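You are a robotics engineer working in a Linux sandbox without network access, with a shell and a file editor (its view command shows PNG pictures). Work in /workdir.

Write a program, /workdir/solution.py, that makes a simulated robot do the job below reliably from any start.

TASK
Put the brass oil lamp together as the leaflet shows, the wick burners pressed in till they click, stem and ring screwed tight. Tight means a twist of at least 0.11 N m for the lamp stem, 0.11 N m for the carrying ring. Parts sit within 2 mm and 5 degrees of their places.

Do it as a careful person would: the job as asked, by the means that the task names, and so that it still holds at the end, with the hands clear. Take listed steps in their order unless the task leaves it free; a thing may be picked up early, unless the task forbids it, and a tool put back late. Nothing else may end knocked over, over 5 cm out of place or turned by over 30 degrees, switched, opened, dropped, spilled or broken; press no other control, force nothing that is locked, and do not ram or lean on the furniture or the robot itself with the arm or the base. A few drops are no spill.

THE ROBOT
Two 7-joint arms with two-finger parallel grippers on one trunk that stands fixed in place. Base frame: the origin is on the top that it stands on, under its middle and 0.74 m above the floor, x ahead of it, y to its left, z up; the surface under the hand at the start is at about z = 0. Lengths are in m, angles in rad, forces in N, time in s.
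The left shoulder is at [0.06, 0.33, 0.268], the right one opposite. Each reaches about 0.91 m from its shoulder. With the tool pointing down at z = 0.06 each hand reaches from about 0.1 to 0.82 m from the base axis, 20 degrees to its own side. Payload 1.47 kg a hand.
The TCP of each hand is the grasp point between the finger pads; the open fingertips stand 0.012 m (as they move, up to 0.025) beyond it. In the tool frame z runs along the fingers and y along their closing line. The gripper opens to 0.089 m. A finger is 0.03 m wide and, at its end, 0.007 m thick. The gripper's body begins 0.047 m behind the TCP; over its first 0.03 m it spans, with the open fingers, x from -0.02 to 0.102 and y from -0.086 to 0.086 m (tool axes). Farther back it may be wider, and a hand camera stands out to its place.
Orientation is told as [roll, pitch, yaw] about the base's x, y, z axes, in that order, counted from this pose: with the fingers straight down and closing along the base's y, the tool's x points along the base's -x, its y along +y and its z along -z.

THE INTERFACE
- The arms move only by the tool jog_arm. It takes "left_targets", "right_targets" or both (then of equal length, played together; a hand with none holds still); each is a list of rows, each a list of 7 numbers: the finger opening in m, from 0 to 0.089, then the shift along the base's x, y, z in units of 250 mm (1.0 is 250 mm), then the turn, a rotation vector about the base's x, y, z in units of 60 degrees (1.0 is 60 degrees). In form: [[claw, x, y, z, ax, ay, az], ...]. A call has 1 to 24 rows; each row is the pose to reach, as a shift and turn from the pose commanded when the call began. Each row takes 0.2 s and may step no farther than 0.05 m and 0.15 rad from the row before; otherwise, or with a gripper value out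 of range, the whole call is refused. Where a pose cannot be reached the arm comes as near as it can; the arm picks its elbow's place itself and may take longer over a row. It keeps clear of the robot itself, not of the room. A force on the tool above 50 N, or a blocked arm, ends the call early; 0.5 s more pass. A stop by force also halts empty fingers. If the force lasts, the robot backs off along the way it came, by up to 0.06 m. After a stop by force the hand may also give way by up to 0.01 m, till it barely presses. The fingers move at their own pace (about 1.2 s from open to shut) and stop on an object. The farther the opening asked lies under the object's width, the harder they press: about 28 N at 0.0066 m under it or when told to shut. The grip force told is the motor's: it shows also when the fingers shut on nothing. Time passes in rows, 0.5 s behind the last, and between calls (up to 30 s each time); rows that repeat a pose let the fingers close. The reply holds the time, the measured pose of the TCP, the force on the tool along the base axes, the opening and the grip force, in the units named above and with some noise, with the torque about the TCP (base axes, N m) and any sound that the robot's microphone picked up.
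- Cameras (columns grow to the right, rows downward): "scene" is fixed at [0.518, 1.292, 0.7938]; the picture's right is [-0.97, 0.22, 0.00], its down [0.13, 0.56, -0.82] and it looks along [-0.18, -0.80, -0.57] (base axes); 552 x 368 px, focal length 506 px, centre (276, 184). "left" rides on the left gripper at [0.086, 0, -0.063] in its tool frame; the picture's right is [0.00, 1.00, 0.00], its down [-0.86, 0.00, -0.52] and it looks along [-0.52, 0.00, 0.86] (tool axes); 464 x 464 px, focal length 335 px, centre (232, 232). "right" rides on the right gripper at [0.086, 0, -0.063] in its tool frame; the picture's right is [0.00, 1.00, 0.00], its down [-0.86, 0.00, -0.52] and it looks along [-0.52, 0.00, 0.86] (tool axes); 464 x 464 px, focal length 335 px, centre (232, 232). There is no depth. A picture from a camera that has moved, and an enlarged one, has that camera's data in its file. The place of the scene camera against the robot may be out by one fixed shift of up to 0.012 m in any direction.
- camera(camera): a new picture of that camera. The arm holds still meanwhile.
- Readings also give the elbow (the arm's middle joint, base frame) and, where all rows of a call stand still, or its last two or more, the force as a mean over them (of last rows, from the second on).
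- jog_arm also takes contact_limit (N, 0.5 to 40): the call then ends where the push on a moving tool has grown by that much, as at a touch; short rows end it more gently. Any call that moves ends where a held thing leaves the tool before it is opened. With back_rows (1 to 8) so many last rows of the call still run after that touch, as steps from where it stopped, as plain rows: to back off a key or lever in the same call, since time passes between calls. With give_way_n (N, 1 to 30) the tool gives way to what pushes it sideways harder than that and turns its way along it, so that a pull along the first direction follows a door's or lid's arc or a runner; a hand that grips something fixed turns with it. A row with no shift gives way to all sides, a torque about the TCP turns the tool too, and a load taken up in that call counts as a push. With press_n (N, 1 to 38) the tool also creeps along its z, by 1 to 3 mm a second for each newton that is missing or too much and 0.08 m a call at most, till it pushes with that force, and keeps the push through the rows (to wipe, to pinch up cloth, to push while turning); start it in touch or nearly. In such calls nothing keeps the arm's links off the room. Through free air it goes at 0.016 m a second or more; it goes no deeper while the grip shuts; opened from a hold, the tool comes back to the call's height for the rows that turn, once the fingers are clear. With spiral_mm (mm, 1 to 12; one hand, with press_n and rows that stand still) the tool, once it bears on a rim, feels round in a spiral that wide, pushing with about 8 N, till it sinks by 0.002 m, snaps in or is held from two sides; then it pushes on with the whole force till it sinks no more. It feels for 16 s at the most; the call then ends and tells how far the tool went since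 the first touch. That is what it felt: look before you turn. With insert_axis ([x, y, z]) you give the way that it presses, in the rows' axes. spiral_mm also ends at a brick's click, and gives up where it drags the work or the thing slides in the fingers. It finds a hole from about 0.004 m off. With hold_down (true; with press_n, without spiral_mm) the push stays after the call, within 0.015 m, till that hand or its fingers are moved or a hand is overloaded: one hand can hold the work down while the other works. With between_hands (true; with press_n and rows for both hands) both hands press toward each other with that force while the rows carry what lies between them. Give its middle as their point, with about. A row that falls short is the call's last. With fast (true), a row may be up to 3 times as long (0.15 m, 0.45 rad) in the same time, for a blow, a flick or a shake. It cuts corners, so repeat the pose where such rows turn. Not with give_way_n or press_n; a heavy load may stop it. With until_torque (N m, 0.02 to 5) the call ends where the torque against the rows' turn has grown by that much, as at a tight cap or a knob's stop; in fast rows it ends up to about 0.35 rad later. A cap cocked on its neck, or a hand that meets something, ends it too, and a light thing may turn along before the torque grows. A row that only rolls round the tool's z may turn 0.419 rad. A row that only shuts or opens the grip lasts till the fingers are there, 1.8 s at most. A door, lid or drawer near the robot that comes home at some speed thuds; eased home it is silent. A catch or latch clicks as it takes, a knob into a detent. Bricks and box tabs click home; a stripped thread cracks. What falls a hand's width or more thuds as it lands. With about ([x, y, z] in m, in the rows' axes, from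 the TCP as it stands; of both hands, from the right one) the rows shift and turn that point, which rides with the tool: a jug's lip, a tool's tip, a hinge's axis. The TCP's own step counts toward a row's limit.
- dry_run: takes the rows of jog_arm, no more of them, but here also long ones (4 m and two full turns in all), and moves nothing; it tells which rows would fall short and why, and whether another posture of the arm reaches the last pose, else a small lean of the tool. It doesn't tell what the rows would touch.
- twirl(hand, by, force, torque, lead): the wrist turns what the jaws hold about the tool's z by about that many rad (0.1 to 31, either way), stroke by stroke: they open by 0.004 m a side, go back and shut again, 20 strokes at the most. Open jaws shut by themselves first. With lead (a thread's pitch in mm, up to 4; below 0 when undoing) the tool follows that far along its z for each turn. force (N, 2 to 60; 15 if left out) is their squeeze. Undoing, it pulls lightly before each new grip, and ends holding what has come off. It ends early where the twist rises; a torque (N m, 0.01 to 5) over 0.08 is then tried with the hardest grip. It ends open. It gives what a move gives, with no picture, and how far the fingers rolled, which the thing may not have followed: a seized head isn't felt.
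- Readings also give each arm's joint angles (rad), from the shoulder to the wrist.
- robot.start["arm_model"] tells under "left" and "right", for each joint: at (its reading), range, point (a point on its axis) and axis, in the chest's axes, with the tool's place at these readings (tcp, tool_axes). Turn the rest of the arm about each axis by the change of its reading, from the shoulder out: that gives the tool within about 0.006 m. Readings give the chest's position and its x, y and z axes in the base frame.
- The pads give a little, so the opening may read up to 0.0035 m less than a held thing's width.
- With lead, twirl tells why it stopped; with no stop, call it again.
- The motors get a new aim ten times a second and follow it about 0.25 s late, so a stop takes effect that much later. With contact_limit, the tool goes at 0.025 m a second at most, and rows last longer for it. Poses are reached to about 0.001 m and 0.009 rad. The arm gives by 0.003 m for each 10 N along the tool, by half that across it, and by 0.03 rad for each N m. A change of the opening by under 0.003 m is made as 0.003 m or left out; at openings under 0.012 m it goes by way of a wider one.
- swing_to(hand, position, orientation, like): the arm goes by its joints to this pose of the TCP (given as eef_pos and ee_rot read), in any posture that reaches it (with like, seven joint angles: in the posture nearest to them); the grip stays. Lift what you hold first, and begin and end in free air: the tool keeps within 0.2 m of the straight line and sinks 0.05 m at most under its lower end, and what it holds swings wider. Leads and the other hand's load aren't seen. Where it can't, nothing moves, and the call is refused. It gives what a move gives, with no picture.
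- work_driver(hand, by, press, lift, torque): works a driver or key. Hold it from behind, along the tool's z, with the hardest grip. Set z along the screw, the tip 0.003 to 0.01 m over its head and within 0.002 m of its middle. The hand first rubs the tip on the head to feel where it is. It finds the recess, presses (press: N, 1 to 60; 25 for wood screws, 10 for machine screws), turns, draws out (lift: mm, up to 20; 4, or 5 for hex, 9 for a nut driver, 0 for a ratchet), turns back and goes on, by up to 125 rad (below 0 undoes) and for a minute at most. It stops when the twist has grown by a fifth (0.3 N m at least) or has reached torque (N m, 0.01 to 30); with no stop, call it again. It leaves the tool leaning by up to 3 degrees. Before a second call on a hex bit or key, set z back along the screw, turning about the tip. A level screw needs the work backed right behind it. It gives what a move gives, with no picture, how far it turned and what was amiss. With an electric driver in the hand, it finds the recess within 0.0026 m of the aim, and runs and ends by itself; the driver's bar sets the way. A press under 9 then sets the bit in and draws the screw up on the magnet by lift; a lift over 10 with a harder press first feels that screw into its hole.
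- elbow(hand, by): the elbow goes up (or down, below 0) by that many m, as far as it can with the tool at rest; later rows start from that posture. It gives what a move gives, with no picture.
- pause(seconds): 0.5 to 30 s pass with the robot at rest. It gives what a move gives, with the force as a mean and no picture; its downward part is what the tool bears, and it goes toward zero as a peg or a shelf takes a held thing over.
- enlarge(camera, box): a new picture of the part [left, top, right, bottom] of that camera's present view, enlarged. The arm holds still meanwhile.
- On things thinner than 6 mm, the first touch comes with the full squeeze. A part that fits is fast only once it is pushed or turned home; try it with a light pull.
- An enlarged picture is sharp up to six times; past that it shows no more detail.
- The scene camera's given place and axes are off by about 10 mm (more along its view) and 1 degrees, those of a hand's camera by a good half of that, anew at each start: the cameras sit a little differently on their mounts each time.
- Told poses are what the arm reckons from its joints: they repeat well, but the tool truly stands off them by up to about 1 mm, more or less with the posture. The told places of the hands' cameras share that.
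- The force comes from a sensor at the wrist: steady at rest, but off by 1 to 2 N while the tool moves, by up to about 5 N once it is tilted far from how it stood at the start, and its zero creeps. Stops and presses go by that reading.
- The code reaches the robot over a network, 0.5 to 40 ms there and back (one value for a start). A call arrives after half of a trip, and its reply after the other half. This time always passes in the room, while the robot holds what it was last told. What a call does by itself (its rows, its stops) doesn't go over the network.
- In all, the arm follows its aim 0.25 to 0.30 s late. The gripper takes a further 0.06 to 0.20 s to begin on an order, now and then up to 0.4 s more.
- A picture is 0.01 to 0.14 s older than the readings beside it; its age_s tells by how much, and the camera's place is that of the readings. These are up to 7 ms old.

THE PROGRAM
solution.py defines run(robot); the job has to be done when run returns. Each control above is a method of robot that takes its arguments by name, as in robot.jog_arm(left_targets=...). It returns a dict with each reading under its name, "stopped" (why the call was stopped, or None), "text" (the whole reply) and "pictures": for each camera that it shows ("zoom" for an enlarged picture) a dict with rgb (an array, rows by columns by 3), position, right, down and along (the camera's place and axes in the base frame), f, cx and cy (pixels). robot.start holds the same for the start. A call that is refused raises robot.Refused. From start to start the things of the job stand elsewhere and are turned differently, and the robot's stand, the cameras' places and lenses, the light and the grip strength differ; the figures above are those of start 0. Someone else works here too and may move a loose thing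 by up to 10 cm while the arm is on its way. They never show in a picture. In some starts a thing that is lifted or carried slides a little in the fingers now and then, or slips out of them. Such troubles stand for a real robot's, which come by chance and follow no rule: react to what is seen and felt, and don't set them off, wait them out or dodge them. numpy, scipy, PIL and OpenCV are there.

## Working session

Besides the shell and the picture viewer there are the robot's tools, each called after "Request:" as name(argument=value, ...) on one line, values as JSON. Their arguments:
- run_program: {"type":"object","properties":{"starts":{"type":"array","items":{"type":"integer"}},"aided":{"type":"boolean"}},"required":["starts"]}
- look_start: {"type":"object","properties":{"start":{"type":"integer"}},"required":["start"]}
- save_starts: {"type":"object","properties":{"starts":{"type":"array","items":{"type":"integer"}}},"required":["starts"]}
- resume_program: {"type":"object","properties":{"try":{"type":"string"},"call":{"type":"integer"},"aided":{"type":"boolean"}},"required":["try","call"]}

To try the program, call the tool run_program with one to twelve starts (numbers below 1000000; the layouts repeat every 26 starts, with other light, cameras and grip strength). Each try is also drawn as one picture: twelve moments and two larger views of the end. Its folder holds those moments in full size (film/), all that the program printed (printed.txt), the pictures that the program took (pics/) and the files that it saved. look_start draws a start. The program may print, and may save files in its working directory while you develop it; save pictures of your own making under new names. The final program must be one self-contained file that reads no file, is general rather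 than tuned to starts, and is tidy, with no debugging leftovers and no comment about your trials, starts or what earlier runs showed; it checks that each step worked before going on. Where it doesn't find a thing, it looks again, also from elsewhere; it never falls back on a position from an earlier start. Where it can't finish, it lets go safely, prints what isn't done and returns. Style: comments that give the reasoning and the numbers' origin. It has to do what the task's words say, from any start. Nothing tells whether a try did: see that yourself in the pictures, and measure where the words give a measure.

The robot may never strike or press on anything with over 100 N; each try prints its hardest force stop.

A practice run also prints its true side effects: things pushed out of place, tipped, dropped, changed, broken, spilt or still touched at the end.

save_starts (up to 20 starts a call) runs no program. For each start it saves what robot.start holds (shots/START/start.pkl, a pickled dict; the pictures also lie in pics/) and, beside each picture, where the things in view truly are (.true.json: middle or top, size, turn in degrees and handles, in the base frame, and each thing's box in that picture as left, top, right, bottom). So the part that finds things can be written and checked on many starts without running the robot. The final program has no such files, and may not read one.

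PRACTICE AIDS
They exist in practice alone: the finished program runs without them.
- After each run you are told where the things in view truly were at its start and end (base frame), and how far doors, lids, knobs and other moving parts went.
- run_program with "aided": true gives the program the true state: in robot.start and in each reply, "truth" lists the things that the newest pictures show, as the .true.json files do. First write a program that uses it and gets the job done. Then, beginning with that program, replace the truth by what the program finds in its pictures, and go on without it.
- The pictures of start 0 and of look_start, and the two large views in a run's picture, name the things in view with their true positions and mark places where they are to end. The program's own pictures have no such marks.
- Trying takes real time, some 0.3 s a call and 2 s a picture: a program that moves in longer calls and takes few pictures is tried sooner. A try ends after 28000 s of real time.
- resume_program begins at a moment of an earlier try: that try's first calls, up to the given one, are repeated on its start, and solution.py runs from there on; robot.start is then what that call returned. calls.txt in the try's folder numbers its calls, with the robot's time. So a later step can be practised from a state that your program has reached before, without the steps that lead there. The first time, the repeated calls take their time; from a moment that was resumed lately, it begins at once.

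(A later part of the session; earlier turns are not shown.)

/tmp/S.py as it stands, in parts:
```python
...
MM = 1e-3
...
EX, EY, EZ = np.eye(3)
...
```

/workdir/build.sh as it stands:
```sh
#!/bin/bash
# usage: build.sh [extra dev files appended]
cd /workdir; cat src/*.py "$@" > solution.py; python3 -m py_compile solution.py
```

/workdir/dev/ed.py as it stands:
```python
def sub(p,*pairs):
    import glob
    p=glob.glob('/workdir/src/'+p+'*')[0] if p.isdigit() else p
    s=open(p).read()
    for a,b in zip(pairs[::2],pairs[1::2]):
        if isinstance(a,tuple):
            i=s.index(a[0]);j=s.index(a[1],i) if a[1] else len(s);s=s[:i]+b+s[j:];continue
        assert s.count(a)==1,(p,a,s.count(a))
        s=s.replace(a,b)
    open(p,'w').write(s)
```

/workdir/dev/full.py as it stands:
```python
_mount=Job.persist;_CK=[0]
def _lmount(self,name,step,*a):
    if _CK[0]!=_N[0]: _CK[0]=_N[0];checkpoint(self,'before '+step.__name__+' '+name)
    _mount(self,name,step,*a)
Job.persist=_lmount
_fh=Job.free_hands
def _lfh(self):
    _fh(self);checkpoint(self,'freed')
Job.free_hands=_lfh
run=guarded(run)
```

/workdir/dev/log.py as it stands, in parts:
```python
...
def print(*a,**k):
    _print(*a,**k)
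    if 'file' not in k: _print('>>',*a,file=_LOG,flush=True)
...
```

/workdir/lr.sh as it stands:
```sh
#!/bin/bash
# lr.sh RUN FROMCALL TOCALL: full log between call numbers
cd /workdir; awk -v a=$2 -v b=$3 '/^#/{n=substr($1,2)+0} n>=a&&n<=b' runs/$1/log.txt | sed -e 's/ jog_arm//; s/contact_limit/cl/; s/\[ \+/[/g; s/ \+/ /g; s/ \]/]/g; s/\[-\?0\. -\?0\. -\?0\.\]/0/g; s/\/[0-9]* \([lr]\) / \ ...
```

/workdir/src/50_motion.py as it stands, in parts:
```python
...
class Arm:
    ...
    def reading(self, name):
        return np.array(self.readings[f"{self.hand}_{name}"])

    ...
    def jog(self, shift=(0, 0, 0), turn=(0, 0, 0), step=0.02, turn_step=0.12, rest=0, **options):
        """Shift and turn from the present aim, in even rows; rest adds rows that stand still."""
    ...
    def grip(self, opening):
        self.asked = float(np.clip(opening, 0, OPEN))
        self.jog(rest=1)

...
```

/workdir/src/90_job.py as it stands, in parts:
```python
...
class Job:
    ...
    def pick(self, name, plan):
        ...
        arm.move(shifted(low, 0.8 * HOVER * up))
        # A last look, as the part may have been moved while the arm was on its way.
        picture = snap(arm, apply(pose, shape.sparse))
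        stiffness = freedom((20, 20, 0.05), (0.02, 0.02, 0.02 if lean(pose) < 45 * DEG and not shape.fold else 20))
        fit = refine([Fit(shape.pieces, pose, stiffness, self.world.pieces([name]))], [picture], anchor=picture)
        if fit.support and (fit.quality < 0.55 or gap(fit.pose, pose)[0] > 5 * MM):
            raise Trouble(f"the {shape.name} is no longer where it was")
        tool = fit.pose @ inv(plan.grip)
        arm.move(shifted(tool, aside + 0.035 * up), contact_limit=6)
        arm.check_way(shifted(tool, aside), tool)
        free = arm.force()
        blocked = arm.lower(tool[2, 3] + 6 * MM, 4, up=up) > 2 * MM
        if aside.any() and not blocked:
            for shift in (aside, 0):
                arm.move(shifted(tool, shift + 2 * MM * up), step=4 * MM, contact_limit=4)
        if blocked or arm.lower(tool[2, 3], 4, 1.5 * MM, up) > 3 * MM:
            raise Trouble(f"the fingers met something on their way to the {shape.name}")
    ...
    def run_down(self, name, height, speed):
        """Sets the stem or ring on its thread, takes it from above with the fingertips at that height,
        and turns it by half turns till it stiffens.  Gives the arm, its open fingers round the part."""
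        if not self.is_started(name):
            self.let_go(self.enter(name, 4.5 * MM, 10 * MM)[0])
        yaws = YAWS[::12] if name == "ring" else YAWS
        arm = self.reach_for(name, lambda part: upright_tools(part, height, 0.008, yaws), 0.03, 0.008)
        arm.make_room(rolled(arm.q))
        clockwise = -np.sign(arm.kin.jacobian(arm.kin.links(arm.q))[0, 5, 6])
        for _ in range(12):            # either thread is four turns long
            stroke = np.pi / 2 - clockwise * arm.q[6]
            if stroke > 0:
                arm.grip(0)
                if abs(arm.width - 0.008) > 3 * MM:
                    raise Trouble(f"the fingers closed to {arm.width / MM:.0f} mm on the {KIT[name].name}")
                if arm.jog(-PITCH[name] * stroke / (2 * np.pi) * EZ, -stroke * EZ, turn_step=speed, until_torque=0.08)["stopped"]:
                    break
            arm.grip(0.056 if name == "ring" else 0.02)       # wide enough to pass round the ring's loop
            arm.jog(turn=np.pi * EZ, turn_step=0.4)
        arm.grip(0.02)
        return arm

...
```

```bash
cd /workdir && awk '/^#/{n=substr($1,2)+0} n>=705&&n<=760' runs/044_start172/log.txt | grep -v "enlarge\|swing_to" | sed -e 's/ jog_arm//; s/contact_limit/cl/; s/\[ \+/[/g; s/ \+/ /g; s/ \]/]/g; s/\[-\?0\. -\?0\. -\?0\.\]/0/g; s/about=[^>]*>//' | cut -c1-150 | tail -50
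```

```text
#711 t1115/1308 l 8x w0.000 [-0. -0. -0.1] [-0. -0. -45.] until_torque=0.08 -> [193.8 -170.5 301.6] F [0.1 -0.2 0.2] M [0.01 -0.02 0.] w8.0/28N
#712 t1117/1310 l 2x w0.056 0 0 -> [193.5 -170.2 301.9] F [-0.2 0. 0.1] M [-0.02 -0.02 0.] w55.9/0N
#713 t1119/1311 l 8x w0.056 0 [0. 0. 180.] -> [193. -170.4 302.2] F [-0.1 0.3 0.] M [-0.04 -0.01 -0.01] w55.9/0N
#714 t1121/1314 l 2x w0.000 0 0 -> [193.2 -170.5 302.] F [0. -0.7 0.2] M [0. -0.01 -0.01] w8.0/28N
#715 t1128/1330 l 24x w0.000 [-0. -0. -0.4] [-0. -0. -134.9] until_torque=0.08 -> [193.7 -170.3 301.8] F [0.3 -0.1 0.3] M [0. 0.03 0.01] w8.0/28N
#716 t1130/1335 l 8x w0.000 [-0. -0. -0.1] [-0. -0. -45.] until_torque=0.08 -> [193.7 -170.2 301.7] F [1.4 -2.5 0.1] M [0.02 -0.04 0.01] w8.0/28N
#717 t1132/1336 l 2x w0.056 0 0 -> [193.4 -170.3 301.5] F [-0.2 -0.2 0.2] M [0.02 -0.02 -0.01] w55.9/0N
#718 t1134/1338 l 8x w0.056 0 [0. 0. 180.] -> [193.2 -170.1 301.8] F [-0.3 -0.1 0.] M [0.03 -0.03 0.] w55.9/0N
#719 t1136/1341 l 2x w0.000 0 0 -> [193.5 -170.4 301.6] F [0.2 -1. 0.1] M [-0.03 0. 0.] w8.0/28N
#720 t1144/1357 l 24x w0.000 [-0. -0. -0.4] [-0. -0. -135.] until_torque=0.08 -> [193.6 -170.4 301.2] F [0. 0. 0.3] M [-0.01 -0.02 0.02] w8.0/28N
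#721 t1146/1361 l 8x w0.000 [-0. -0. -0.1] [-0. -0. -45.] until_torque=0.08 -> [193.6 -170.4 301.1] F [0.1 -0.3 0.3] M [0.03 -0.03 0.] w8.0/28N
#722 t1148/1363 l 2x w0.056 0 0 -> [193.5 -170.5 301.] F [-0.1 -0.1 -0.1] M [0.01 0. -0.01] w56.4/0N
#723 t1150/1365 l 8x w0.056 0 [0. 0. 180.] -> [193.6 -169.9 301.] F [0. 0.2 0.1] M [-0.03 0. -0.01] w56.4/0N
#724 t1152/1367 l 2x w0.000 0 0 -> [193.2 -170.5 300.9] F [0.3 -0.5 0.4] M [0.01 -0.01 0.] w8.0/28N
#725 t1154/1373 l 24x w0.000 [-0. -0. -0.4] [-0. -0. -135.] until_torque=0.08 -> [193.3 -170.4 300.8] F [0.1 0. 0.2] M [0.02 0. -0.11] w8.0/28N stoppe
#726 t1156/1375 l 2x w0.020 0 0 -> [193.4 -170.4 300.8] F [-0.1 0. 0.1] M [0. -0.01 -0.01] w20.4/0N
#727 t1157/1375 l pause seconds=0.5 -> [193.4 -170.4 300.8] F [-0.2 -0.1 0.2] M [0.02 -0.02 -0.01] w20.4/0N
#728 t1158/1377 l 2x w0.000 0 0 -> [193.4 -170.4 300.7] F [0. 0. 0.2] M [0. 0.01 0.02] w8.0/28N
#729 t1159/1379 l 1x w0.000 [-0. -0. -2.] 0 -> [193.4 -170.5 300.7] F [-0.2 0.7 3.4] M [0.08 0.04 0.02] w8.0/28N
#730 t1160/1381 l 2x w0.000 0 [-0. -0. -3.]  [193.4 -170.5 300.7] F [-0.1 0.9 3.6] M [0.08 0.04 0.11] w8.0/28N
#731 t1161/1383 l pause seconds=0.5 -> [193.4 -170.5 300.7] F [-0.1 0.9 3.5] M [0.09 0.04 0.1] w8.0/28N
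#732 t1162/1385 l 2x w0.000 0 [-0. -0. -3.]  [193.3 -170.5 300.7] F [-0.1 1.2 3.5] M [0.07 0.02 0.13] w8.0/28N
#733 t1163/1387 l pause seconds=0.5 -> [193.3 -170.5 300.7] F [0.1 1.1 3.6] M [0.08 0.03 0.12] w8.0/28N
#734 t1164/1388 l 1x w0.000 0 [-0. -0. -1.5]  [193.3 -170.5 300.7] F [0.1 1.3 3.3] M [0.07 0.03 0.15] w8.0/28N
#735 t1165/1390 l pause seconds=0.5 -> [193.3 -170.5 300.7] F [0.1 1.4 3.5] M [0.05 0.03 0.13] w8.0/28N
#736 t1166/1391 l 1x w0.000 0 [-0. -0. -1.5]  [193.3 -170.5 300.7] F [0. 1.3 3.5] M [0.06 0.02 0.15] w8.0/27N
#737 t1167/1393 l pause seconds=0.5 -> [193.3 -170.5 300.7] F [-0.1 1.3 3.6] M [0.05 0. 0.15] w8.0/28N
#738 t1167/1395 l 1x w0.000 0 [-0. -0. -1.5]  [193.3 -170.5 300.7] F [-0.1 1. 3.5] M [0.1 0.01 0.16] w8.0/28N
#739 t1168/1396 l pause seconds=0.5 -> [193.3 -170.5 300.7] F [0. 1. 3.3] M [0.09 0.03 0.16] w8.0/28N
#740 t1169/1398 l 1x w0.000 0 [-0. -0. -1.5]  [193.4 -170.5 300.7] F [0. 0.8 3.5] M [0.11 0.03 0.17] w8.0/28N
#741 t1170/1400 l pause seconds=0.5 -> [193.4 -170.5 300.7] F [0.1 1. 3.5] M [0.09 0.05 0.17] w8.0/28N
#742 t1171/1401 l 1x w0.000 0 [-0. -0. -1.5]  [193.4 -170.5 300.7] F [-0.2 0.9 3.2] M [0.09 0.02 0.18] w8.0/29N
#743 t1172/1403 l pause seconds=0.5 -> [193.4 -170.5 300.7] F [-0.1 1.1 3.3] M [0.08 0.04 0.17] w8.0/28N
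#744 t1173/1404 l 1x w0.000 0 [-0. -0. -1.5]  [193.4 -170.5 300.7] F [-0.4 0.8 3.5] M [0.11 0. 0.19] w8.0/27N
#745 t1174/1406 l pause seconds=0.5 -> [193.4 -170.5 300.7] F [-0.2 1. 3.5] M [0.07 0.04 0.18] w8.0/28N
#746 t1174/1407 l 1x w0.000 0 [-0. -0. -1.5]  [193.4 -170.5 300.7] F [-0.5 0.7 3.3] M [0.12 0.01 0.2] w8.0/28N
#747 t1176/1409 l pause seconds=0.5 -> [193.4 -170.5 300.7] F [-0.5 1. 3.5] M [0.1 0. 0.19] w8.0/28N
#748 t1176/1411 l 1x w0.000 0 [-0. -0. -1.5]  [193.5 -170.5 300.7] F [-0.5 1. 3.7] M [0.07 0.03 0.19] w8.0/28N
#749 t1177/1412 l pause seconds=0.5 -> [193.5 -170.5 300.7] F [-0.5 1. 3.6] M [0.07 0.02 0.19] w8.0/28N
#750 t1178/1414 l 1x w0.000 0 [-0. -0. -1.5]  [193.5 -170.4 300.7] F [-0.4 0.8 3.6] M [0.1 0.05 0.2] w8.0/28N
#751 t1179/1416 l pause seconds=0.5 -> [193.5 -170.4 300.7] F [-0.7 0.8 3.6] M [0.1 0.01 0.19] w8.0/28N
#752 t1180/1417 l 1x w0.000 0 [-0. -0. -1.5]  [193.9 -170.4 300.7] F [-0.6 0.6 3.5] M [0.06 0.02 0.46] w8.3/28N
#753 t1181/1420 l pause seconds=0.5 -> [193.9 -170.4 300.7] F [-0.6 0.6 3.4] M [0.05 0.02 0.46] w8.3/28N
#754 t1182/1421 l 2x w0.018 0 0 -> [193.3 -171.2 299.1] F [-0.3 -0.1 0.2] M [0.01 -0.04 0.] w18.4/0N
#755 t1184/1422 l 5x w0.018 [0. -0.1 50.] 0 -> [193.1 -170.2 349.] F [-0.1 -0.1 -0.1] M [0.01 -0.01 -0.02] w18.4/0N
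 :: first_good F54 font lid q0.96 [128 158] [194. -170.6 162.3] lean0.0 yaw123.5 moved [0.6 -0.4 0.3] 0 [0s]
 :: first_good F55 carrying ring q1.00 [302 241] [193.6 -171.3 234.4] lean0.1 yaw-60.5 moved [0.2 -1.1 -3.9] [0. -0.1 -1.3] [0s]
 :: measure [193.6 -171.4 234.5] lean0.1 yaw-60.7 lamp [193.9 -171. 162.] lean0.0 yaw123.5 [1s]
 :: inspect 0.5 mm high [1s]
CHECKPOINT before check_shield shield 760
```

```bash
cd /workdir && grep -il "crack" runs/0{3,4}*/log.txt runs/0{3,4}*/calls.txt 2>/dev/null | head; grep -n "foot\|lamp \[" runs/044_start172/log.txt | head -20 | cut -c1-200;  ./lr.sh 044_start172 105 142 "enlarge\|pause\|swing_to" | cut -c1-140
```

```text
93:  :: first_good F0 lamp foot q1.00 [386 359] [ 190.  -176.5    0.6] lean0.0 yaw1.1 moved [ 0.1 -0.2  0.6] [-0.  0. -0.] [0s]
95:  :: measure [ 188.8 -178.4   69.7] lean0.7 yaw-168.0 lamp [ 190.  -176.2    0. ] lean0.0 yaw1.1 [0s]
106:  :: first_good F2 lamp foot q1.00 [390 336] [ 190.  -176.4    0.4] lean0.0 yaw1.1 moved [ 0.  -0.2  0.4] [-0.  0. -0.] [0s]
111:  :: first_good F4 lamp foot q1.00 [390 336 314] [ 190.1 -176.3    0.4] lean0.0 yaw1.1 moved [ 0.1 -0.1  0.4] [-0.  0.  0.] [0s]
113:  :: measure [ 189.8 -176.4   44.8] lean0.1 yaw-151.5 lamp [ 190.  -176.4    0. ] lean0.0 yaw1.1 [1s]
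157:  :: first_good F6 lamp foot q0.99 [322 328] [ 193.5 -170.5    0.4] lean0.0 yaw1.1 moved [3.5 5.9 0.4] [0. 0. 0.] [0s]
161:  :: first_good F8 lamp foot q0.99 [324 327 315] [ 193.4 -170.5    0.6] lean0.1 yaw1.1 moved [3.4 5.9 0.5] [-0.  0.  0.] [0s]
163:  :: measure [ 193.7 -169.9   39.9] lean0.3 yaw-161.9 lamp [ 193.9 -170.1    0. ] lean0.0 yaw1.1 [2s]
172:  :: first_good F10 lamp foot q0.99 [197 331] [ 193.1 -170.9    0.2] lean0.1 yaw1.1 moved [-0.8 -0.8  0.2] [-0.  0.  0.] [0s]
174:  :: measure [ 193.3 -170.8   39.7] lean0.2 yaw-153.0 lamp [ 193.3 -170.7    0. ] lean0.0 yaw1.1 [1s]
262:  :: measure [ 193.3 -170.3  261.9] lean0.2 yaw88.4 lamp [ 193.3 -170.6   40. ] lean0.0 yaw-153.0 [1s]
278:  :: measure [ 193.5 -170.9   86.3] lean0.2 yaw88.3 lamp [ 193.5 -170.8   40. ] lean0.0 yaw-153.0 [1s]
314:  :: measure [ 193.3 -170.6  263. ] lean0.3 yaw-44.8 lamp [ 192.9 -170.3   40. ] lean0.0 yaw-153.0 [1s]
336:  :: measure [ 192.8 -170.8  118.3] lean0.0 yaw-44.8 lamp [ 193.2 -170.9   40. ] lean0.0 yaw-153.0 [1s]
390:  :: measure [ 178.7 -119.3  173.7] lean0.3 yaw-90.0 lamp [ 193.3 -171.8  118. ] lean0.1 yaw-44.7 [0s]
412:  :: measure [ 179.  -117.1  146.2] lean0.2 yaw-103.4 lamp [ 192.9 -170.3  118. ] lean0.2 yaw-45.0 [0s]
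439:  :: measure [ 179.1 -118.   144.7] lean0.6 yaw-113.5 lamp [ 193.3 -171.5  118. ] lean0.4 yaw-45.0 [1s]
473:  :: measure [ 246.2 -186.6  174.9] lean0.3 yaw-104.4 lamp [ 193.7 -171.8  118. ] lean0.5 yaw-45.0 [4s]
492:  :: measure [ 246.6 -184.9  146.2] lean0.1 yaw-103.3 lamp [ 193.2 -170.9  118. ] lean0.2 yaw-44.9 [2s]
525:  :: measure [ 245.8 -184.8  144.5] lean0.3 yaw-88.7 lamp [ 192.5 -170.5  118. ] lean0.5 yaw-44.9 [1s]
#105 t175 r 9x w0.030 [-0. -0. -25.1] 0 cl=4 -> [190.3 -176. 237.1] F [-0.4 -0.2 0.4] w30.4/0N
#106 t177 r 2x w0.000 0 0 -> [190.2 -175.9 237.] F [-1.2 0.2 0.5] w8.0/28N
#107 t180 r 9x w0.000 [-0. -0. -0.5] [-0. -0. -140.7] until_torque=0.08 -> [190.2 -176.4 236.6] F [-0.5 -0.9 0.4] w8.0/28N
#108 t181 r 2x w0.020 0 0 -> [190.1 -176.4 236.6] F [-0.4 0.1 0.4] w20.4/0N
#109 t184 r 8x w0.020 0 [0. 0. 180.] -> [190.3 -176.2 236.5] F [-0.5 0.1 0.2] w20.4/0N
#110 t185 r 2x w0.000 0 0 -> [190.3 -176.3 236.4] F [-2.1 0. 0.2] w8.0/28N
#111 t188 r 10x w0.000 [-0. -0. -0.6] [-0. -0. -171.9] until_torque=0.08 -> [190.1 -176. 235.7] F [-0.9 -0.3 0.4] w8.0/28N
#112 t189 r 2x w0.020 0 0 -> [190.7 -177. 235.8] F [-0.4 0.1 0.2] w20.4/0N
#113 t192 r 8x w0.020 0 [0. 0. 180.] -> [190.8 -176.6 236.4] F [-0.6 0.2 0.6] w20.4/0N
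#114 t193 r 2x w0.000 0 0 -> [190.5 -176.8 236.3] F [-2.1 -1. 0.6] w8.0/28N
#115 t196 r 11x w0.000 [-0. -0. -0.6] [-0. -0. -178.1] until_torque=0.08 -> [190.1 -175.1 235.8] F [-4.8 1.6 0.8] w8.0/28N
#116 t198 r 2x w0.020 0 0 -> [190.3 -175. 235.8] F [-0.3 0. 0.5] w20.4/0N
#117 t200 r 8x w0.020 0 [0. 0. 180.] -> [190.4 -176.2 235.2] F [-0.5 -0.1 0.6] w20.4/0N
#118 t202 r 2x w0.000 0 0 -> [190.4 -176.2 235.2] F [-0.3 -0.2 0.5] w8.0/28N
#119 t205 r 11x w0.000 [-0. -0. -0.6] [-0. -0. -179.5] until_torque=0.08 -> [190. -174.9 234.5] F [-4.3 2.1 0.5] w8.0/28N
#120 t207 r 2x w0.020 0 0 -> [190. -174.8 234.5] F [-0.4 -0.1 0.4] w20.4/0N
#121 t209 r 8x w0.020 0 [0. 0. 180.] -> [190.6 -176.5 234.7] F [-0.5 -0.2 0.2] w20.4/0N
#122 t210 r 2x w0.000 0 0 -> [190.8 -176.2 234.7] F [0.7 0.7 0.4] w8.0/28N
#123 t214 r 11x w0.000 [-0. -0. -0.6] [-0. -0. -179.8] until_torque=0.08 -> [190.2 -175.2 234.5] F [-1.6 4.3 0.8] w8.0/28N
#124 t216 r 2x w0.020 0 0 -> [190.2 -174.6 234.1] F [-0.2 -0.1 0.7] w20.4/0N
#125 t219 r 8x w0.020 0 [0. 0. 180.] -> [190.9 -176.6 234.3] F [-0.1 -0.3 0.3] w20.4/0N
#126 t220 r 2x w0.000 0 0 -> [191.3 -176.3 234.4] F [1.9 1.1 0.5] w8.0/28N
#127 t224 r 11x w0.000 [-0. -0. -0.6] [-0. -0. -180.] until_torque=0.08 -> [191.3 -175.4 233.5] F [2.3 3. 0.6] w8.0/28N
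#128 t225 r 2x w0.020 0 0 -> [190.5 -176.1 233.6] F [-0.1 0.1 0.4] w20.4/0N
#129 t227 r 8x w0.020 0 [0. 0. 180.] -> [190.6 -176.1 233.4] F [-0.2 -0.3 0.4] w20.4/0N
#130 t229 r 2x w0.000 0 0 -> [191.2 -175.7 233.5] F [2.8 2. 0.5] w8.0/28N
#131 t232 r 11x w0.000 [-0. -0. -0.6] [-0. -0. -180.] until_torque=0.08 -> [190.9 -178. 232.7] F [0.5 -4.9 1.7] w8.0/28N
#132 t234 r 2x w0.020 0 0 -> [190.5 -179. 232.6] F [0.1 0. 0.4] w20.4/0N
#133 t237 r 8x w0.020 0 [0. 0. 180.] -> [190.4 -176.1 232.8] F [0. -0.7 0.6] w20.4/0N
#134 t238 r 2x w0.000 0 0 -> [189.8 -177. 232.4] F [-3.2 -2.6 1.2] w8.0/28N
#135 t242 r 11x w0.000 [-0. -0. -0.6] [-0. -0. -180.] until_torque=0.08 -> [189.9 -174.9 232.1] F [-3.3 2.4 0.3] w8.0/28N
#136 t244 r 2x w0.020 0 0 -> [189.6 -174.5 232.] F [0. -0.5 0.4] w20.4/0N
#137 t246 r 8x w0.020 0 [0. 0. 180.] -> [191. -176.3 233.] F [-0.3 -0.4 0.5] w20.4/0N
#138 t248 r 2x w0.000 0 0 -> [191. -176.3 232.8] F [-0.6 -0.5 0.4] w8.0/28N
#139 t250 r 11x w0.000 [-0. -0. -0.6] [-0. -0. -180.2] until_torque=0.08 -> [190.5 -175.3 232.6] F [2.2 1.2 0.7] w8.0/28N STOP6 the torque g
#140 t251 r 2x w0.020 0 0 -> [190.1 -176.2 232.6] F [-0.3 -0.4 0.4] w20.4/0N
#141 t253 r 6x w0.020 [-0. -0.4 70.] 0 -> [190. -176.2 302.7] F [-0.1 -0.5 0.3] w20.4/0N
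```

```bash
cd /workdir && cat > /tmp/lat.py <<'E'
import re,glob,numpy as np,sys
for f in sorted(sum([glob.glob(f'runs/{r}_*/log.txt') for r in sys.argv[1:]],[])):
    L=[l for l in open(f) if l.startswith('#')]
    out=[];prev=0
    for i,l in enumerate(L):
        if 'until_torque' in l and 'until_torque' not in L[i+1]:
            g=lambda s:np.array(re.search(r' F \[([^]]*)\]',s).group(1).split(),float)
            n=int(l.split()[0][1:])
            if prev and n-prev>20: out.append('|')
            prev=n
            out.append('%.1f'%np.hypot(*(g(l)-g(L[i+1]))[:2]))
    print(f[5:17],' '.join(out))
E
python3 /tmp/lat.py 043 044; grep -n "def force" -A12 src/50_motion.py; grep -n "def jog" -A42 src/50_motion.py
```

```text
043_start157 4.1 4.1 4.1 4.8 3.9 5.3 4.6 2.7 0.3 | 2.2 3.4 1.2 4.0 2.6 4.2 2.1 1.8 1.0
043_start159 2.7 0.5 2.7 2.8 3.3 0.6 2.9 0.9 | 1.7 2.9 0.7 3.8 1.0 1.8 1.0 2.8 0.6
043_start161 4.2 4.1 4.6 4.1 4.2 1.2 4.6 3.1 0.5 | 0.7 4.0 3.7 4.0 4.4 4.4 3.8 2.7 1.0
043_start163 3.2 5.5 4.6 3.4 4.3 0.8 3.6 3.7 0.9 | 0.4 0.5 0.4 2.7 0.2 1.0 0.3 0.8 0.5
043_start164 0.8 0.2 0.1 2.6 0.2 0.3 1.0 1.7 0.3 | 4.3 3.7 3.4 1.0 3.3 3.0 3.3 0.6 0.1
043_start165 0.9 1.4 0.5 0.6 0.7 0.7 0.5 1.7 0.3 | 0.1 0.7 0.4 0.4 0.1 0.4 0.4 0.4
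043_start166 0.4 0.7 0.5 0.7 0.9 0.7 0.5 0.1 0.1 | 0.5 0.4 3.4 0.9 0.4 0.1 0.8 1.0 0.3
043_start169 1.0 2.7 0.9 0.9 1.0 0.5 0.5 0.8 0.2 | 4.1 0.4 3.9 4.2 2.7 4.1 1.1 4.3 0.7
043_start173 0.2 0.3 1.1 0.3 3.6 0.1 0.1 0.1 0.2 | 0.3 0.3 0.3 0.5 1.0 0.2 1.2 0.2 0.0
043_start175 0.5 0.6 3.3 0.2 0.2 3.4 0.5 0.2 0.3 | 0.7 3.2 0.4 0.9 0.9 2.4 3.4 0.9 1.3
044_start156 0.3 0.1 0.3 0.1 0.3 0.3 0.3 0.5 | 4.4 3.5 3.1 3.0 3.7 3.2 2.9 3.4 0.5
044_start158 0.6 2.5 3.0 0.3 1.1 2.5 2.6 0.2 0.2 | 4.0 4.2 4.3 2.5 4.0 4.3 4.4 1.4
044_start160 0.5 0.9 0.4 0.8 0.5 0.9 1.0 0.4 | 4.8 4.6 3.4 2.1 3.5 3.6 2.3 1.0 1.7
044_start162 1.3 4.2 0.2 0.2 0.5 0.6 4.5 3.5 0.2 | 0.3 0.1 2.5 0.2 0.4 0.2 0.5 0.1 0.3
044_start167 0.8 0.4 0.5 0.2 0.4 0.1 0.2 0.3 0.3 | 2.7 0.3 0.5 0.2 0.5 0.7 0.5 0.5 0.4
044_start168 2.9 0.3 3.0 2.9 1.0 2.7 2.8 0.9 0.1 | 1.3 2.4 3.6 4.1 3.8 3.4 3.3 2.6 0.0
044_start170 2.6 2.3 2.8 4.4 1.0 3.1 3.5 0.7 | 1.2 2.9 4.5 2.8 0.9 3.5 3.2 1.1 0.1
044_start171 4.5 3.1 3.4 4.4 4.6 3.4 4.4 4.9 0.2 | 4.6 4.4 4.3 4.1 3.9 3.8 4.2 1.6
044_start172 1.0 0.6 4.8 4.5 4.6 3.8 4.9 4.4 3.0 | 1.3 0.3 2.6 0.2 0.3 0.4 2.8 0.3 0.2
044_start174 2.9 2.8 3.2 3.1 3.0 0.4 3.1 2.6 0.6 | 0.1 0.4 0.2 0.4 0.3 0.1 0.2 0.3 0.4
044_start181 0.4 0.1 3.1 2.1 0.1 3.2 3.2 1.0 0.1 | 0.5 3.7 3.2 2.3 0.9 2.9 1.0 1.5 0.3
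61:    def force(self):
62-        self.call("pause", seconds=0.5)
63-        return self.reading("mean force")
64-
65-    def twist(self, point):
66-        """The torque on the tool about the vertical through a point."""
67-        force = self.force()
68-        return (self.reading("moment") + np.cross(self.pose[:3, 3] - point, force))[2]
69-
70-    # -- clearance
71-
72-    def with_load(self, balls):
73-        if self.load:
310:    def jog(self, shift=(0, 0, 0), turn=(0, 0, 0), step=0.02, turn_step=0.12, rest=0, **options):
311-        """Shift and turn from the present aim, in even rows; rest adds rows that stand still."""
312-        shift, turn = np.array(shift, float), np.array(turn, float)
313-        count = max(1, int(np.ceil(max(norm(shift) / step, norm(turn) / turn_step))))
314-        done = 0
315-        while True:
316-            n = min(count - done, 24 - rest)
317-            shares = np.r_[1:n + 1, [n] * rest] / count
318-            reply = self.call("jog_arm", **self.rows((s * shift, s * turn) for s in shares), **options)
319-            done += n
320-            if reply["stopped"] or done == count:
321-                return reply
322-
323-    def move(self, goal, **options):
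324-        """Straight to a pose in free air."""
325-        for _ in range(2):
326-            reply = self.jog(*self.way_to(goal), **options)
327-            if reply["stopped"]:
328-                raise Trouble(f"the {self.hand} arm was stopped: {reply['stopped']}")
329-            distance, angle = gap(self.pose, goal)
330-            if distance < 2.5 * MM and angle < 1.2 * DEG:
331-                return
332-        raise Trouble(f"the {self.hand} arm fell short by {distance / MM:.0f} mm")
333-
334-    def check_way(self, *poses):
335-        """Asks the robot beforehand, since it would swerve from a straight way to keep clear of itself."""
336-        ends = [np.zeros((2, 3))] + [self.way_to(T) for T in poses]
337-        stages = [stage for a, b in zip(ends, ends[1:]) for stage in np.linspace(a, b, 5)[1:]]
338-        if "fall short" in self.robot.dry_run(**self.rows(stages))["text"]:
339-            raise NoWay(f"the {self.hand} arm cannot go straight there")
340-
341-    def zero_in(self, goal):
342-        """Nearer than move gets it.  A joint that reverses jumps by up to a millimetre, so the
343-        sideways error is taken out by halves."""
344-        self.move(goal, contact_limit=4)
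345-        for _ in range(4):
346-            error = (goal - self.pose)[:3, 3] * (1, 1, 0)
347-            if norm(error) > 0.35 * MM:
348-                self.jog(error / 2)
349-
350-    def lower(self, height, limit, step=5 * MM, up=EZ):
351-        """Straight down to a height, or till the push has grown by limit; gives the way that is left."""
352-        self.jog((height - self.pose[2, 3]) * up, step=step, contact_limit=limit)
```

```bash
cd /workdir && rm -rf /tmp/src_bak6 && cp -r src /tmp/src_bak6 && grep -n "def reading" -A5 src/50_motion.py && grep -n "ft_force" src/*.py; cat > /tmp/e.py <<'E'
exec(open('dev/ed.py').read())
sub('90','''            arm.grip(0.056 if name == "ring" else 0.02)       # wide enough to pass round the ring's loop
            arm.jog(turn=np.pi * EZ, turn_step=0.4)
''','''            held = arm.reading("ft_force")
            arm.grip(0.056 if name == "ring" else 0.02)       # wide enough to pass round the ring's loop
            # A hand half a millimetre off the axis ends its stroke pulled toward it with some 3 N, and follows.
            arm.jog(0.15 * MM * (held - arm.reading("ft_force")) * (1, 1, 0), np.pi * EZ, turn_step=0.4)
''')
E
python3 /tmp/e.py && ./build.sh dev/log.py dev/full.py && for s in 176 177 179 180 204 183 187 197 198 184; do echo -n "$s:$((s%26)) "; done
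```

```text
45:    def reading(self, name):
46-        return np.array(self.readings[f"{self.hand}_{name}"])
47-
48-    @property
49-    def q(self):
50-        return self.reading("joint angles")
176:20 177:21 179:23 180:24 204:22 183:1 187:5 197:15 198:16 184:2 
```

Request:
run_program(starts=[176,177,179,180,204,183,187,197,198,184])

```text
start 176: the program ran to its end; ended at 1239 s after 814 calls; force stops 0; side effects: none; picture: runs/045_start176/film.png
truly, at the start (base frame, m): lamp foot middle [0.234, -0.091, 0.026], turned -124.0 degrees; glazed bead middle [0.159, 0.152, 0.016], turned -55.0 degrees; oil font middle [0.407, -0.34, 0.025], turned 22.0 degrees; font lid middle [0.411, 0.049, 0.015], turned -141.0 degrees; light shield middle [0.414, -0.087, 0.02], turned 174.0 degrees; lamp stem middle [0.31, 0.185, 0.113], turned -90.0 degrees; wick burner middle [0.456, -0.484, 0.007], turned 145.0 degrees; wick burner middle [0.07, -0.165, 0.007], turned -91.0 degrees; wick burner middle [0.389, -0.214, 0.007], turned 91.0 degrees; carrying ring middle [0.246, -0.502, 0.006], turned -138.0 degrees; leaflet middle [0.592, -0.049, 0.133], turned -90.0 degrees
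truly, at the end (base frame, m): lamp foot middle [0.235, -0.09, 0.026], turned -125.0 degrees; glazed bead middle [0.234, -0.091, 0.102], turned -8.0 degrees; oil font middle [0.248, -0.094, 0.143], turned 74.0 degrees; font lid middle [0.235, -0.091, 0.177], turned -162.0 degrees; light shield middle [0.223, -0.088, 0.216], turned 76.0 degrees; lamp stem middle [0.235, -0.09, 0.143], turned -122.0 degrees; wick burner middle [0.288, -0.105, 0.162], turned -48.0 degrees; wick burner middle [0.196, -0.129, 0.162], turned -167.0 degrees; wick burner middle [0.221, -0.037, 0.162], turned 14.0 degrees; carrying ring middle [0.235, -0.09, 0.265], turned -48.0 degrees
bead: the glazed bead is no longer where it was
The lamp is assembled.

start 177: the program ran to its end; ended at 141 s after 72 calls; force stops 1, the hardest at 55 N; side effects: none; picture: runs/045_start177/film.png
truly, at the start (base frame, m): lamp foot middle [0.217, 0.283, 0.026], turned -175.0 degrees; glazed bead middle [0.355, 0.343, 0.016], turned -153.0 degrees; font lid middle [0.366, 0.569, 0.015], turned 46.0 degrees; light shield middle [0.339, 0.519, 0.02], turned 5.0 degrees; lamp stem middle [0.26, 0.535, 0.113], turned -90.0 degrees; wick burner middle [0.365, 0.183, 0.007], turned 180.0 degrees; wick burner middle [0.371, 0.242, 0.007], turned 41.0 degrees; wick burner middle [0.343, -0.149, 0.007], turned 40.0 degrees; carrying ring middle [0.288, 0.044, 0.022], turned 126.0 degrees; leaflet middle [0.518, 0.296, 0.133], turned -87.0 degrees
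truly, at the end (base frame, m): lamp foot middle [0.217, 0.283, 0.026], turned -175.0 degrees; glazed bead middle [0.355, 0.343, 0.016], turned -153.0 degrees; oil font middle [0.133, -0.112, 0.025], turned -105.0 degrees; font lid middle [0.366, 0.569, 0.015], turned 46.0 degrees; light shield middle [0.339, 0.519, 0.02], turned 5.0 degrees; lamp stem middle [0.26, 0.535, 0.113], turned -90.0 degrees; wick burner middle [0.365, 0.183, 0.007], turned 180.0 degrees; wick burner middle [0.371, 0.242, 0.007], turned 41.0 degrees; wick burner middle [0.343, -0.149, 0.007], turned 40.0 degrees; carrying ring middle [0.288, 0.044, 0.022], turned 126.0 degrees
Stopped, because the left arm was stopped: stopped (left hand): the force on the tool passed its limit at 55 N (the readings are from after the stop); the commanded pose is now the measured one.  Not mounted: stem, font, shield, lid, ring, bead, burner 1, burner 2, burner 3.

start 179: the program ran to its end; ended at 1211 s after 770 calls; force stops 0; side effects: none; picture: runs/045_start179/film.png
truly, at the start (base frame, m): lamp foot middle [0.386, 0.149, 0.026], turned 76.0 degrees; glazed bead middle [0.263, 0.272, 0.016], turned -81.0 degrees; oil font middle [0.316, -0.045, 0.041], turned 91.0 degrees; font lid middle [0.174, 0.182, 0.015], turned -72.0 degrees; light shield middle [0.399, 0.289, 0.02], turned -117.0 degrees; lamp stem middle [0.31, 0.485, 0.113], turned -90.0 degrees; wick burner middle [0.178, 0.078, 0.007], turned 55.0 degrees; wick burner middle [0.444, 0.029, 0.007], turned 58.0 degrees; wick burner middle [0.124, -0.091, 0.007], turned -102.0 degrees; carrying ring middle [0.417, -0.082, 0.006], turned -13.0 degrees; leaflet middle [0.601, 0.223, 0.133], turned -94.0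 degrees
truly, at the end (base frame, m): lamp foot middle [0.386, 0.149, 0.026], turned 76.0 degrees; glazed bead middle [0.386, 0.148, 0.102], turned -124.0 degrees; oil font middle [0.398, 0.154, 0.143], turned 116.0 degrees; font lid middle [0.386, 0.148, 0.177], turned -146.0 degrees; light shield middle [0.396, 0.142, 0.216], turned -124.0 degrees; lamp stem middle [0.386, 0.149, 0.143], turned -172.0 degrees; wick burner middle [0.435, 0.172, 0.162], turned 87.0 degrees; wick burner middle [0.382, 0.093, 0.162], turned -82.0 degrees; wick burner middle [0.34, 0.179, 0.162], turned -158.0 degrees; carrying ring middle [0.386, 0.149, 0.265], turned 131.0 degrees
shield: the light shield slipped out of the fingers
The lamp is assembled.

start 180: the program ran to its end; ended at 1076 s after 707 calls; force stops 0; side effects: none; picture: runs/045_start180/film.png
truly, at the start (base frame, m): lamp foot middle [0.421, 0.192, 0.026], turned -177.0 degrees; glazed bead middle [0.624, 0.398, 0.016], turned -137.0 degrees; oil font middle [0.296, 0.023, 0.027], turned -133.0 degrees; font lid middle [0.301, 0.352, 0.015], turned -160.0 degrees; light shield middle [0.395, 0.374, 0.026], turned -125.0 degrees; lamp stem middle [0.562, 0.407, 0.113], turned -135.0 degrees; wick burner middle [0.245, -0.115, 0.007], turned 81.0 degrees; wick burner middle [0.365, 0.07, 0.007], turned -96.0 degrees; wick burner middle [0.271, 0.232, 0.007], turned -170.0 degrees; carrying ring middle [0.123, -0.044, 0.018], turned 9.0 degrees; leaflet middle [0.521, -0.035, 0.133], turned -136.0 degrees
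truly, at the end (base frame, m): lamp foot middle [0.422, 0.192, 0.026], turned -177.0 degrees; glazed bead middle [0.421, 0.192, 0.102], turned -177.0 degrees; oil font middle [0.408, 0.19, 0.143], turned -83.0 degrees; font lid middle [0.422, 0.192, 0.177], turned 132.0 degrees; light shield middle [0.417, 0.181, 0.216], turned 156.0 degrees; lamp stem middle [0.422, 0.192, 0.143], turned -167.0 degrees; wick burner middle [0.444, 0.243, 0.162], turned 174.0 degrees; wick burner middle [0.455, 0.148, 0.162], turned -148.0 degrees; wick burner middle [0.367, 0.185, 0.162], turned -159.0 degrees; carrying ring middle [0.422, 0.192, 0.265], turned -52.0 degrees; leaflet middle [0.521, -0.035, 0.133], turned -136.0 degrees
The lamp is assembled.

start 204: the program ran to its end; ended at 1159 s after 774 calls; force stops 0; side effects: none; picture: runs/045_start204/film.png
truly, at the start (base frame, m): lamp foot middle [0.252, 0.297, 0.026], turned 173.0 degrees; glazed bead middle [0.583, 0.314, 0.016], turned -179.0 degrees; oil font middle [0.101, -0.086, 0.025], turned 165.0 degrees; font lid middle [0.419, 0.209, 0.015], turned 23.0 degrees; light shield middle [0.362, 0.39, 0.02], turned -131.0 degrees; lamp stem middle [0.562, 0.407, 0.113], turned -135.0 degrees; wick burner middle [0.366, 0.008, 0.007], turned 144.0 degrees; wick burner middle [-0.019, 0.207, 0.007], turned -169.0 degrees; wick burner middle [0.368, 0.127, 0.007], turned 28.0 degrees; carrying ring middle [0.052, 0.103, 0.006], turned 74.0 degrees; leaflet middle [0.52, -0.058, 0.133], turned -137.0 degrees
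truly, at the end (base frame, m): lamp foot middle [0.252, 0.297, 0.026], turned 173.0 degrees; glazed bead middle [0.252, 0.297, 0.102], turned -93.0 degrees; oil font middle [0.263, 0.307, 0.143], turned 135.0 degrees; font lid middle [0.252, 0.297, 0.177], turned 60.0 degrees; light shield middle [0.244, 0.289, 0.216], turned 135.0 degrees; lamp stem middle [0.252, 0.297, 0.143], turned -76.0 degrees; wick burner middle [0.292, 0.336, 0.162], turned -44.0 degrees; wick burner middle [0.2, 0.311, 0.162], turned 60.0 degrees; wick burner middle [0.267, 0.244, 0.162], turned -50.0 degrees; carrying ring middle [0.252, 0.297, 0.265], turned -120.0 degrees
bead: the glazed bead is no longer where it was
The lamp is assembled.

start 183: the program ran to its end; ended at 1417 s after 881 calls; force stops 0; side effects: none; picture: runs/045_start183/film.png
truly, at the start (base frame, m): lamp foot middle [0.17, 0.163, 0.026], turned -2.0 degrees; glazed bead middle [0.094, 0.453, 0.013], turned -83.0 degrees; oil font middle [0.301, -0.076, 0.025], turned -86.0 degrees; font lid middle [0.294, 0.295, 0.015], turned 162.0 degrees; light shield middle [0.276, 0.493, 0.025], turned 53.0 degrees; lamp stem middle [0.21, 0.485, 0.113], turned -90.0 degrees; wick burner middle [0.056, 0.072, 0.007], turned 116.0 degrees; wick burner middle [0.148, -0.22, 0.007], turned 121.0 degrees; carrying ring middle [0.043, 0.169, 0.006], turned 17.0 degrees; leaflet middle [0.465, 0.278, 0.133], turned -93.0 degrees
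truly, at the end (base frame, m): lamp foot middle [0.171, 0.163, 0.026], turned -3.0 degrees; oil font middle [0.165, 0.15, 0.143], turned -24.0 degrees; font lid middle [0.171, 0.163, 0.177], turned -6.0 degrees; light shield middle [0.159, 0.162, 0.216], turned 96.0 degrees; lamp stem middle [0.171, 0.163, 0.143], turned 168.0 degrees; wick burner middle [0.226, 0.168, 0.162], turned 5.0 degrees; wick burner middle [0.148, 0.113, 0.162], turned -140.0 degrees; wick burner middle [0.139, 0.207, 0.162], turned 30.0 degrees; carrying ring middle [0.171, 0.163, 0.265], turned -126.0 degrees
ring: no clear way for the right arm
ring: no clear way for the right arm
The lamp is assembled.

start 187: the program ran to its end; ended at 1211 s after 784 calls; force stops 0; side effects: none; picture: runs/045_start187/film.png
truly, at the start (base frame, m): lamp foot middle [0.24, 0.185, 0.026], turned -95.0 degrees; glazed bead middle [0.269, 0.599, 0.016], turned 131.0 degrees; oil font middle [0.13, -0.14, 0.025], turned 95.0 degrees; font lid middle [0.398, 0.408, 0.015], turned -124.0 degrees; light shield middle [0.096, 0.135, 0.02], turned 174.0 degrees; lamp stem middle [0.26, 0.485, 0.113], turned -90.0 degrees; wick burner middle [0.109, 0.075, 0.007], turned 121.0 degrees; wick burner middle [0.347, 0.156, 0.007], turned 179.0 degrees; wick burner middle [0.379, -0.184, 0.007], turned 2.0 degrees; carrying ring middle [0.273, -0.075, 0.022], turned 70.0 degrees; leaflet middle [0.487, 0.098, 0.133], turned -90.0 degrees
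truly, at the end (base frame, m): lamp foot middle [0.24, 0.185, 0.026], turned -96.0 degrees; oil font middle [0.239, 0.172, 0.143], turned -2.0 degrees; font lid middle [0.24, 0.185, 0.177], turned -143.0 degrees; light shield middle [0.24, 0.197, 0.216], turned -3.0 degrees; lamp stem middle [0.24, 0.185, 0.143], turned -118.0 degrees; wick burner middle [0.193, 0.215, 0.162], turned 79.0 degrees; wick burner middle [0.238, 0.13, 0.162], turned -51.0 degrees; wick burner middle [0.289, 0.211, 0.162], turned 62.0 degrees; carrying ring middle [0.24, 0.185, 0.265], turned 159.0 degrees
The lamp is assembled.

start 197: the program ran to its end; ended at 1265 s after 790 calls; force stops 0; side effects: none; picture: runs/045_start197/film.png
truly, at the start (base frame, m): lamp foot middle [0.283, 0.195, 0.026], turned -9.0 degrees; glazed bead middle [0.276, 0.379, 0.026], turned -96.0 degrees; oil font middle [0.348, 0.008, 0.041], turned -160.0 degrees; font lid middle [0.105, 0.184, 0.015], turned -25.0 degrees; light shield middle [0.496, 0.487, 0.02], turned -51.0 degrees; lamp stem middle [0.31, 0.485, 0.113], turned -90.0 degrees; wick burner middle [0.331, -0.248, 0.007], turned 48.0 degrees; wick burner middle [0.165, 0.039, 0.007], turned -150.0 degrees; wick burner middle [0.163, -0.116, 0.007], turned -104.0 degrees; carrying ring middle [0.413, -0.109, 0.006], turned 55.0 degrees; leaflet middle [0.577, 0.163, 0.133], turned -98.0 degrees
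truly, at the end (base frame, m): lamp foot middle [0.284, 0.196, 0.026], turned -10.0 degrees; glazed bead middle [0.284, 0.196, 0.102], turned -149.0 degrees; oil font middle [0.27, 0.199, 0.143], turned -104.0 degrees; font lid middle [0.284, 0.195, 0.177], turned -15.0 degrees; light shield middle [0.28, 0.207, 0.216], turned 17.0 degrees; lamp stem middle [0.284, 0.196, 0.143], turned -151.0 degrees; wick burner middle [0.322, 0.235, 0.162], turned 43.0 degrees; wick burner middle [0.298, 0.142, 0.162], turned -122.0 degrees; carrying ring middle [0.284, 0.196, 0.265], turned -137.0 degrees
shield: the light shield is no longer where it was
The lamp is assembled.

start 198: the program ran to its end; ended at 1269 s after 836 calls; force stops 0; side effects: none; picture: runs/045_start198/film.png
truly, at the start (base frame, m): lamp foot middle [0.19, -0.176, 0.026], turned -141.0 degrees; glazed bead middle [0.181, 0.105, 0.016], turned 47.0 degrees; oil font middle [0.391, -0.408, 0.026], turned 9.0 degrees; font lid middle [0.16, -0.014, 0.015], turned 47.0 degrees; light shield middle [0.37, 0.141, 0.02], turned 94.0 degrees; lamp stem middle [0.31, 0.085, 0.113], turned -90.0 degrees; wick burner middle [0.352, -0.245, 0.007], turned 174.0 degrees; wick burner middle [0.415, -0.315, 0.007], turned 180.0 degrees; leaflet middle [0.576, -0.196, 0.133], turned -91.0 degrees
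truly, at the end (base frame, m): lamp foot middle [0.186, -0.177, 0.026], turned -140.0 degrees; glazed bead middle [0.186, -0.177, 0.102], turned 151.0 degrees; oil font middle [0.174, -0.183, 0.143], turned -67.0 degrees; font lid middle [0.186, -0.177, 0.177], turned 39.0 degrees; light shield middle [0.185, -0.189, 0.216], turned 175.0 degrees; lamp stem middle [0.186, -0.177, 0.143], turned -114.0 degrees; wick burner middle [0.193, -0.123, 0.162], turned 141.0 degrees; wick burner middle [0.136, -0.199, 0.162], turned 98.0 degrees; wick burner middle [0.23, -0.21, 0.162], turned 34.0 degrees; carrying ring middle [0.186, -0.177, 0.265], turned -54.0 degrees
burner 1: the fingers closed to 4 mm on the wick burner
burner 2: the left arm cannot make way
lid: the font lid slipped out of the fingers
The lamp is assembled.

start 184: the program ran to its end; ended at 1179 s after 768 calls; force stops 0; side effects: none; picture: runs/045_start184/film.png
truly, at the start (base frame, m): lamp foot middle [0.282, -0.065, 0.026], turned -83.0 degrees; glazed bead middle [0.281, 0.096, 0.026], turned -109.0 degrees; oil font middle [0.425, -0.359, 0.025], turned 90.0 degrees; font lid middle [0.296, 0.293, 0.015], turned 102.0 degrees; lamp stem middle [0.31, 0.185, 0.113], turned -90.0 degrees; wick burner middle [0.444, -0.109, 0.007], turned 64.0 degrees; wick burner middle [0.218, -0.504, 0.007], turned -130.0 degrees; wick burner middle [0.156, -0.105, 0.007], turned 84.0 degrees; carrying ring middle [0.318, -0.328, 0.022], turned 115.0 degrees; leaflet middle [0.617, -0.172, 0.133], turned -90.0 degrees
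truly, at the end (base frame, m): lamp foot middle [0.282, -0.065, 0.026], turned -83.0 degrees; glazed bead middle [0.282, -0.065, 0.102], turned -75.0 degrees; oil font middle [0.292, -0.055, 0.143], turned 133.0 degrees; font lid middle [0.282, -0.065, 0.177], turned 58.0 degrees; light shield middle [0.274, -0.073, 0.216], turned 134.0 degrees; lamp stem middle [0.282, -0.065, 0.143], turned -112.0 degrees; wick burner middle [0.229, -0.049, 0.162], turned -149.0 degrees; wick burner middle [0.295, -0.118, 0.162], turned -61.0 degrees; wick burner middle [0.322, -0.026, 0.162], turned 46.0 degrees; carrying ring middle [0.282, -0.065, 0.265], turned -120.0 degrees
The lamp is assembled.
```

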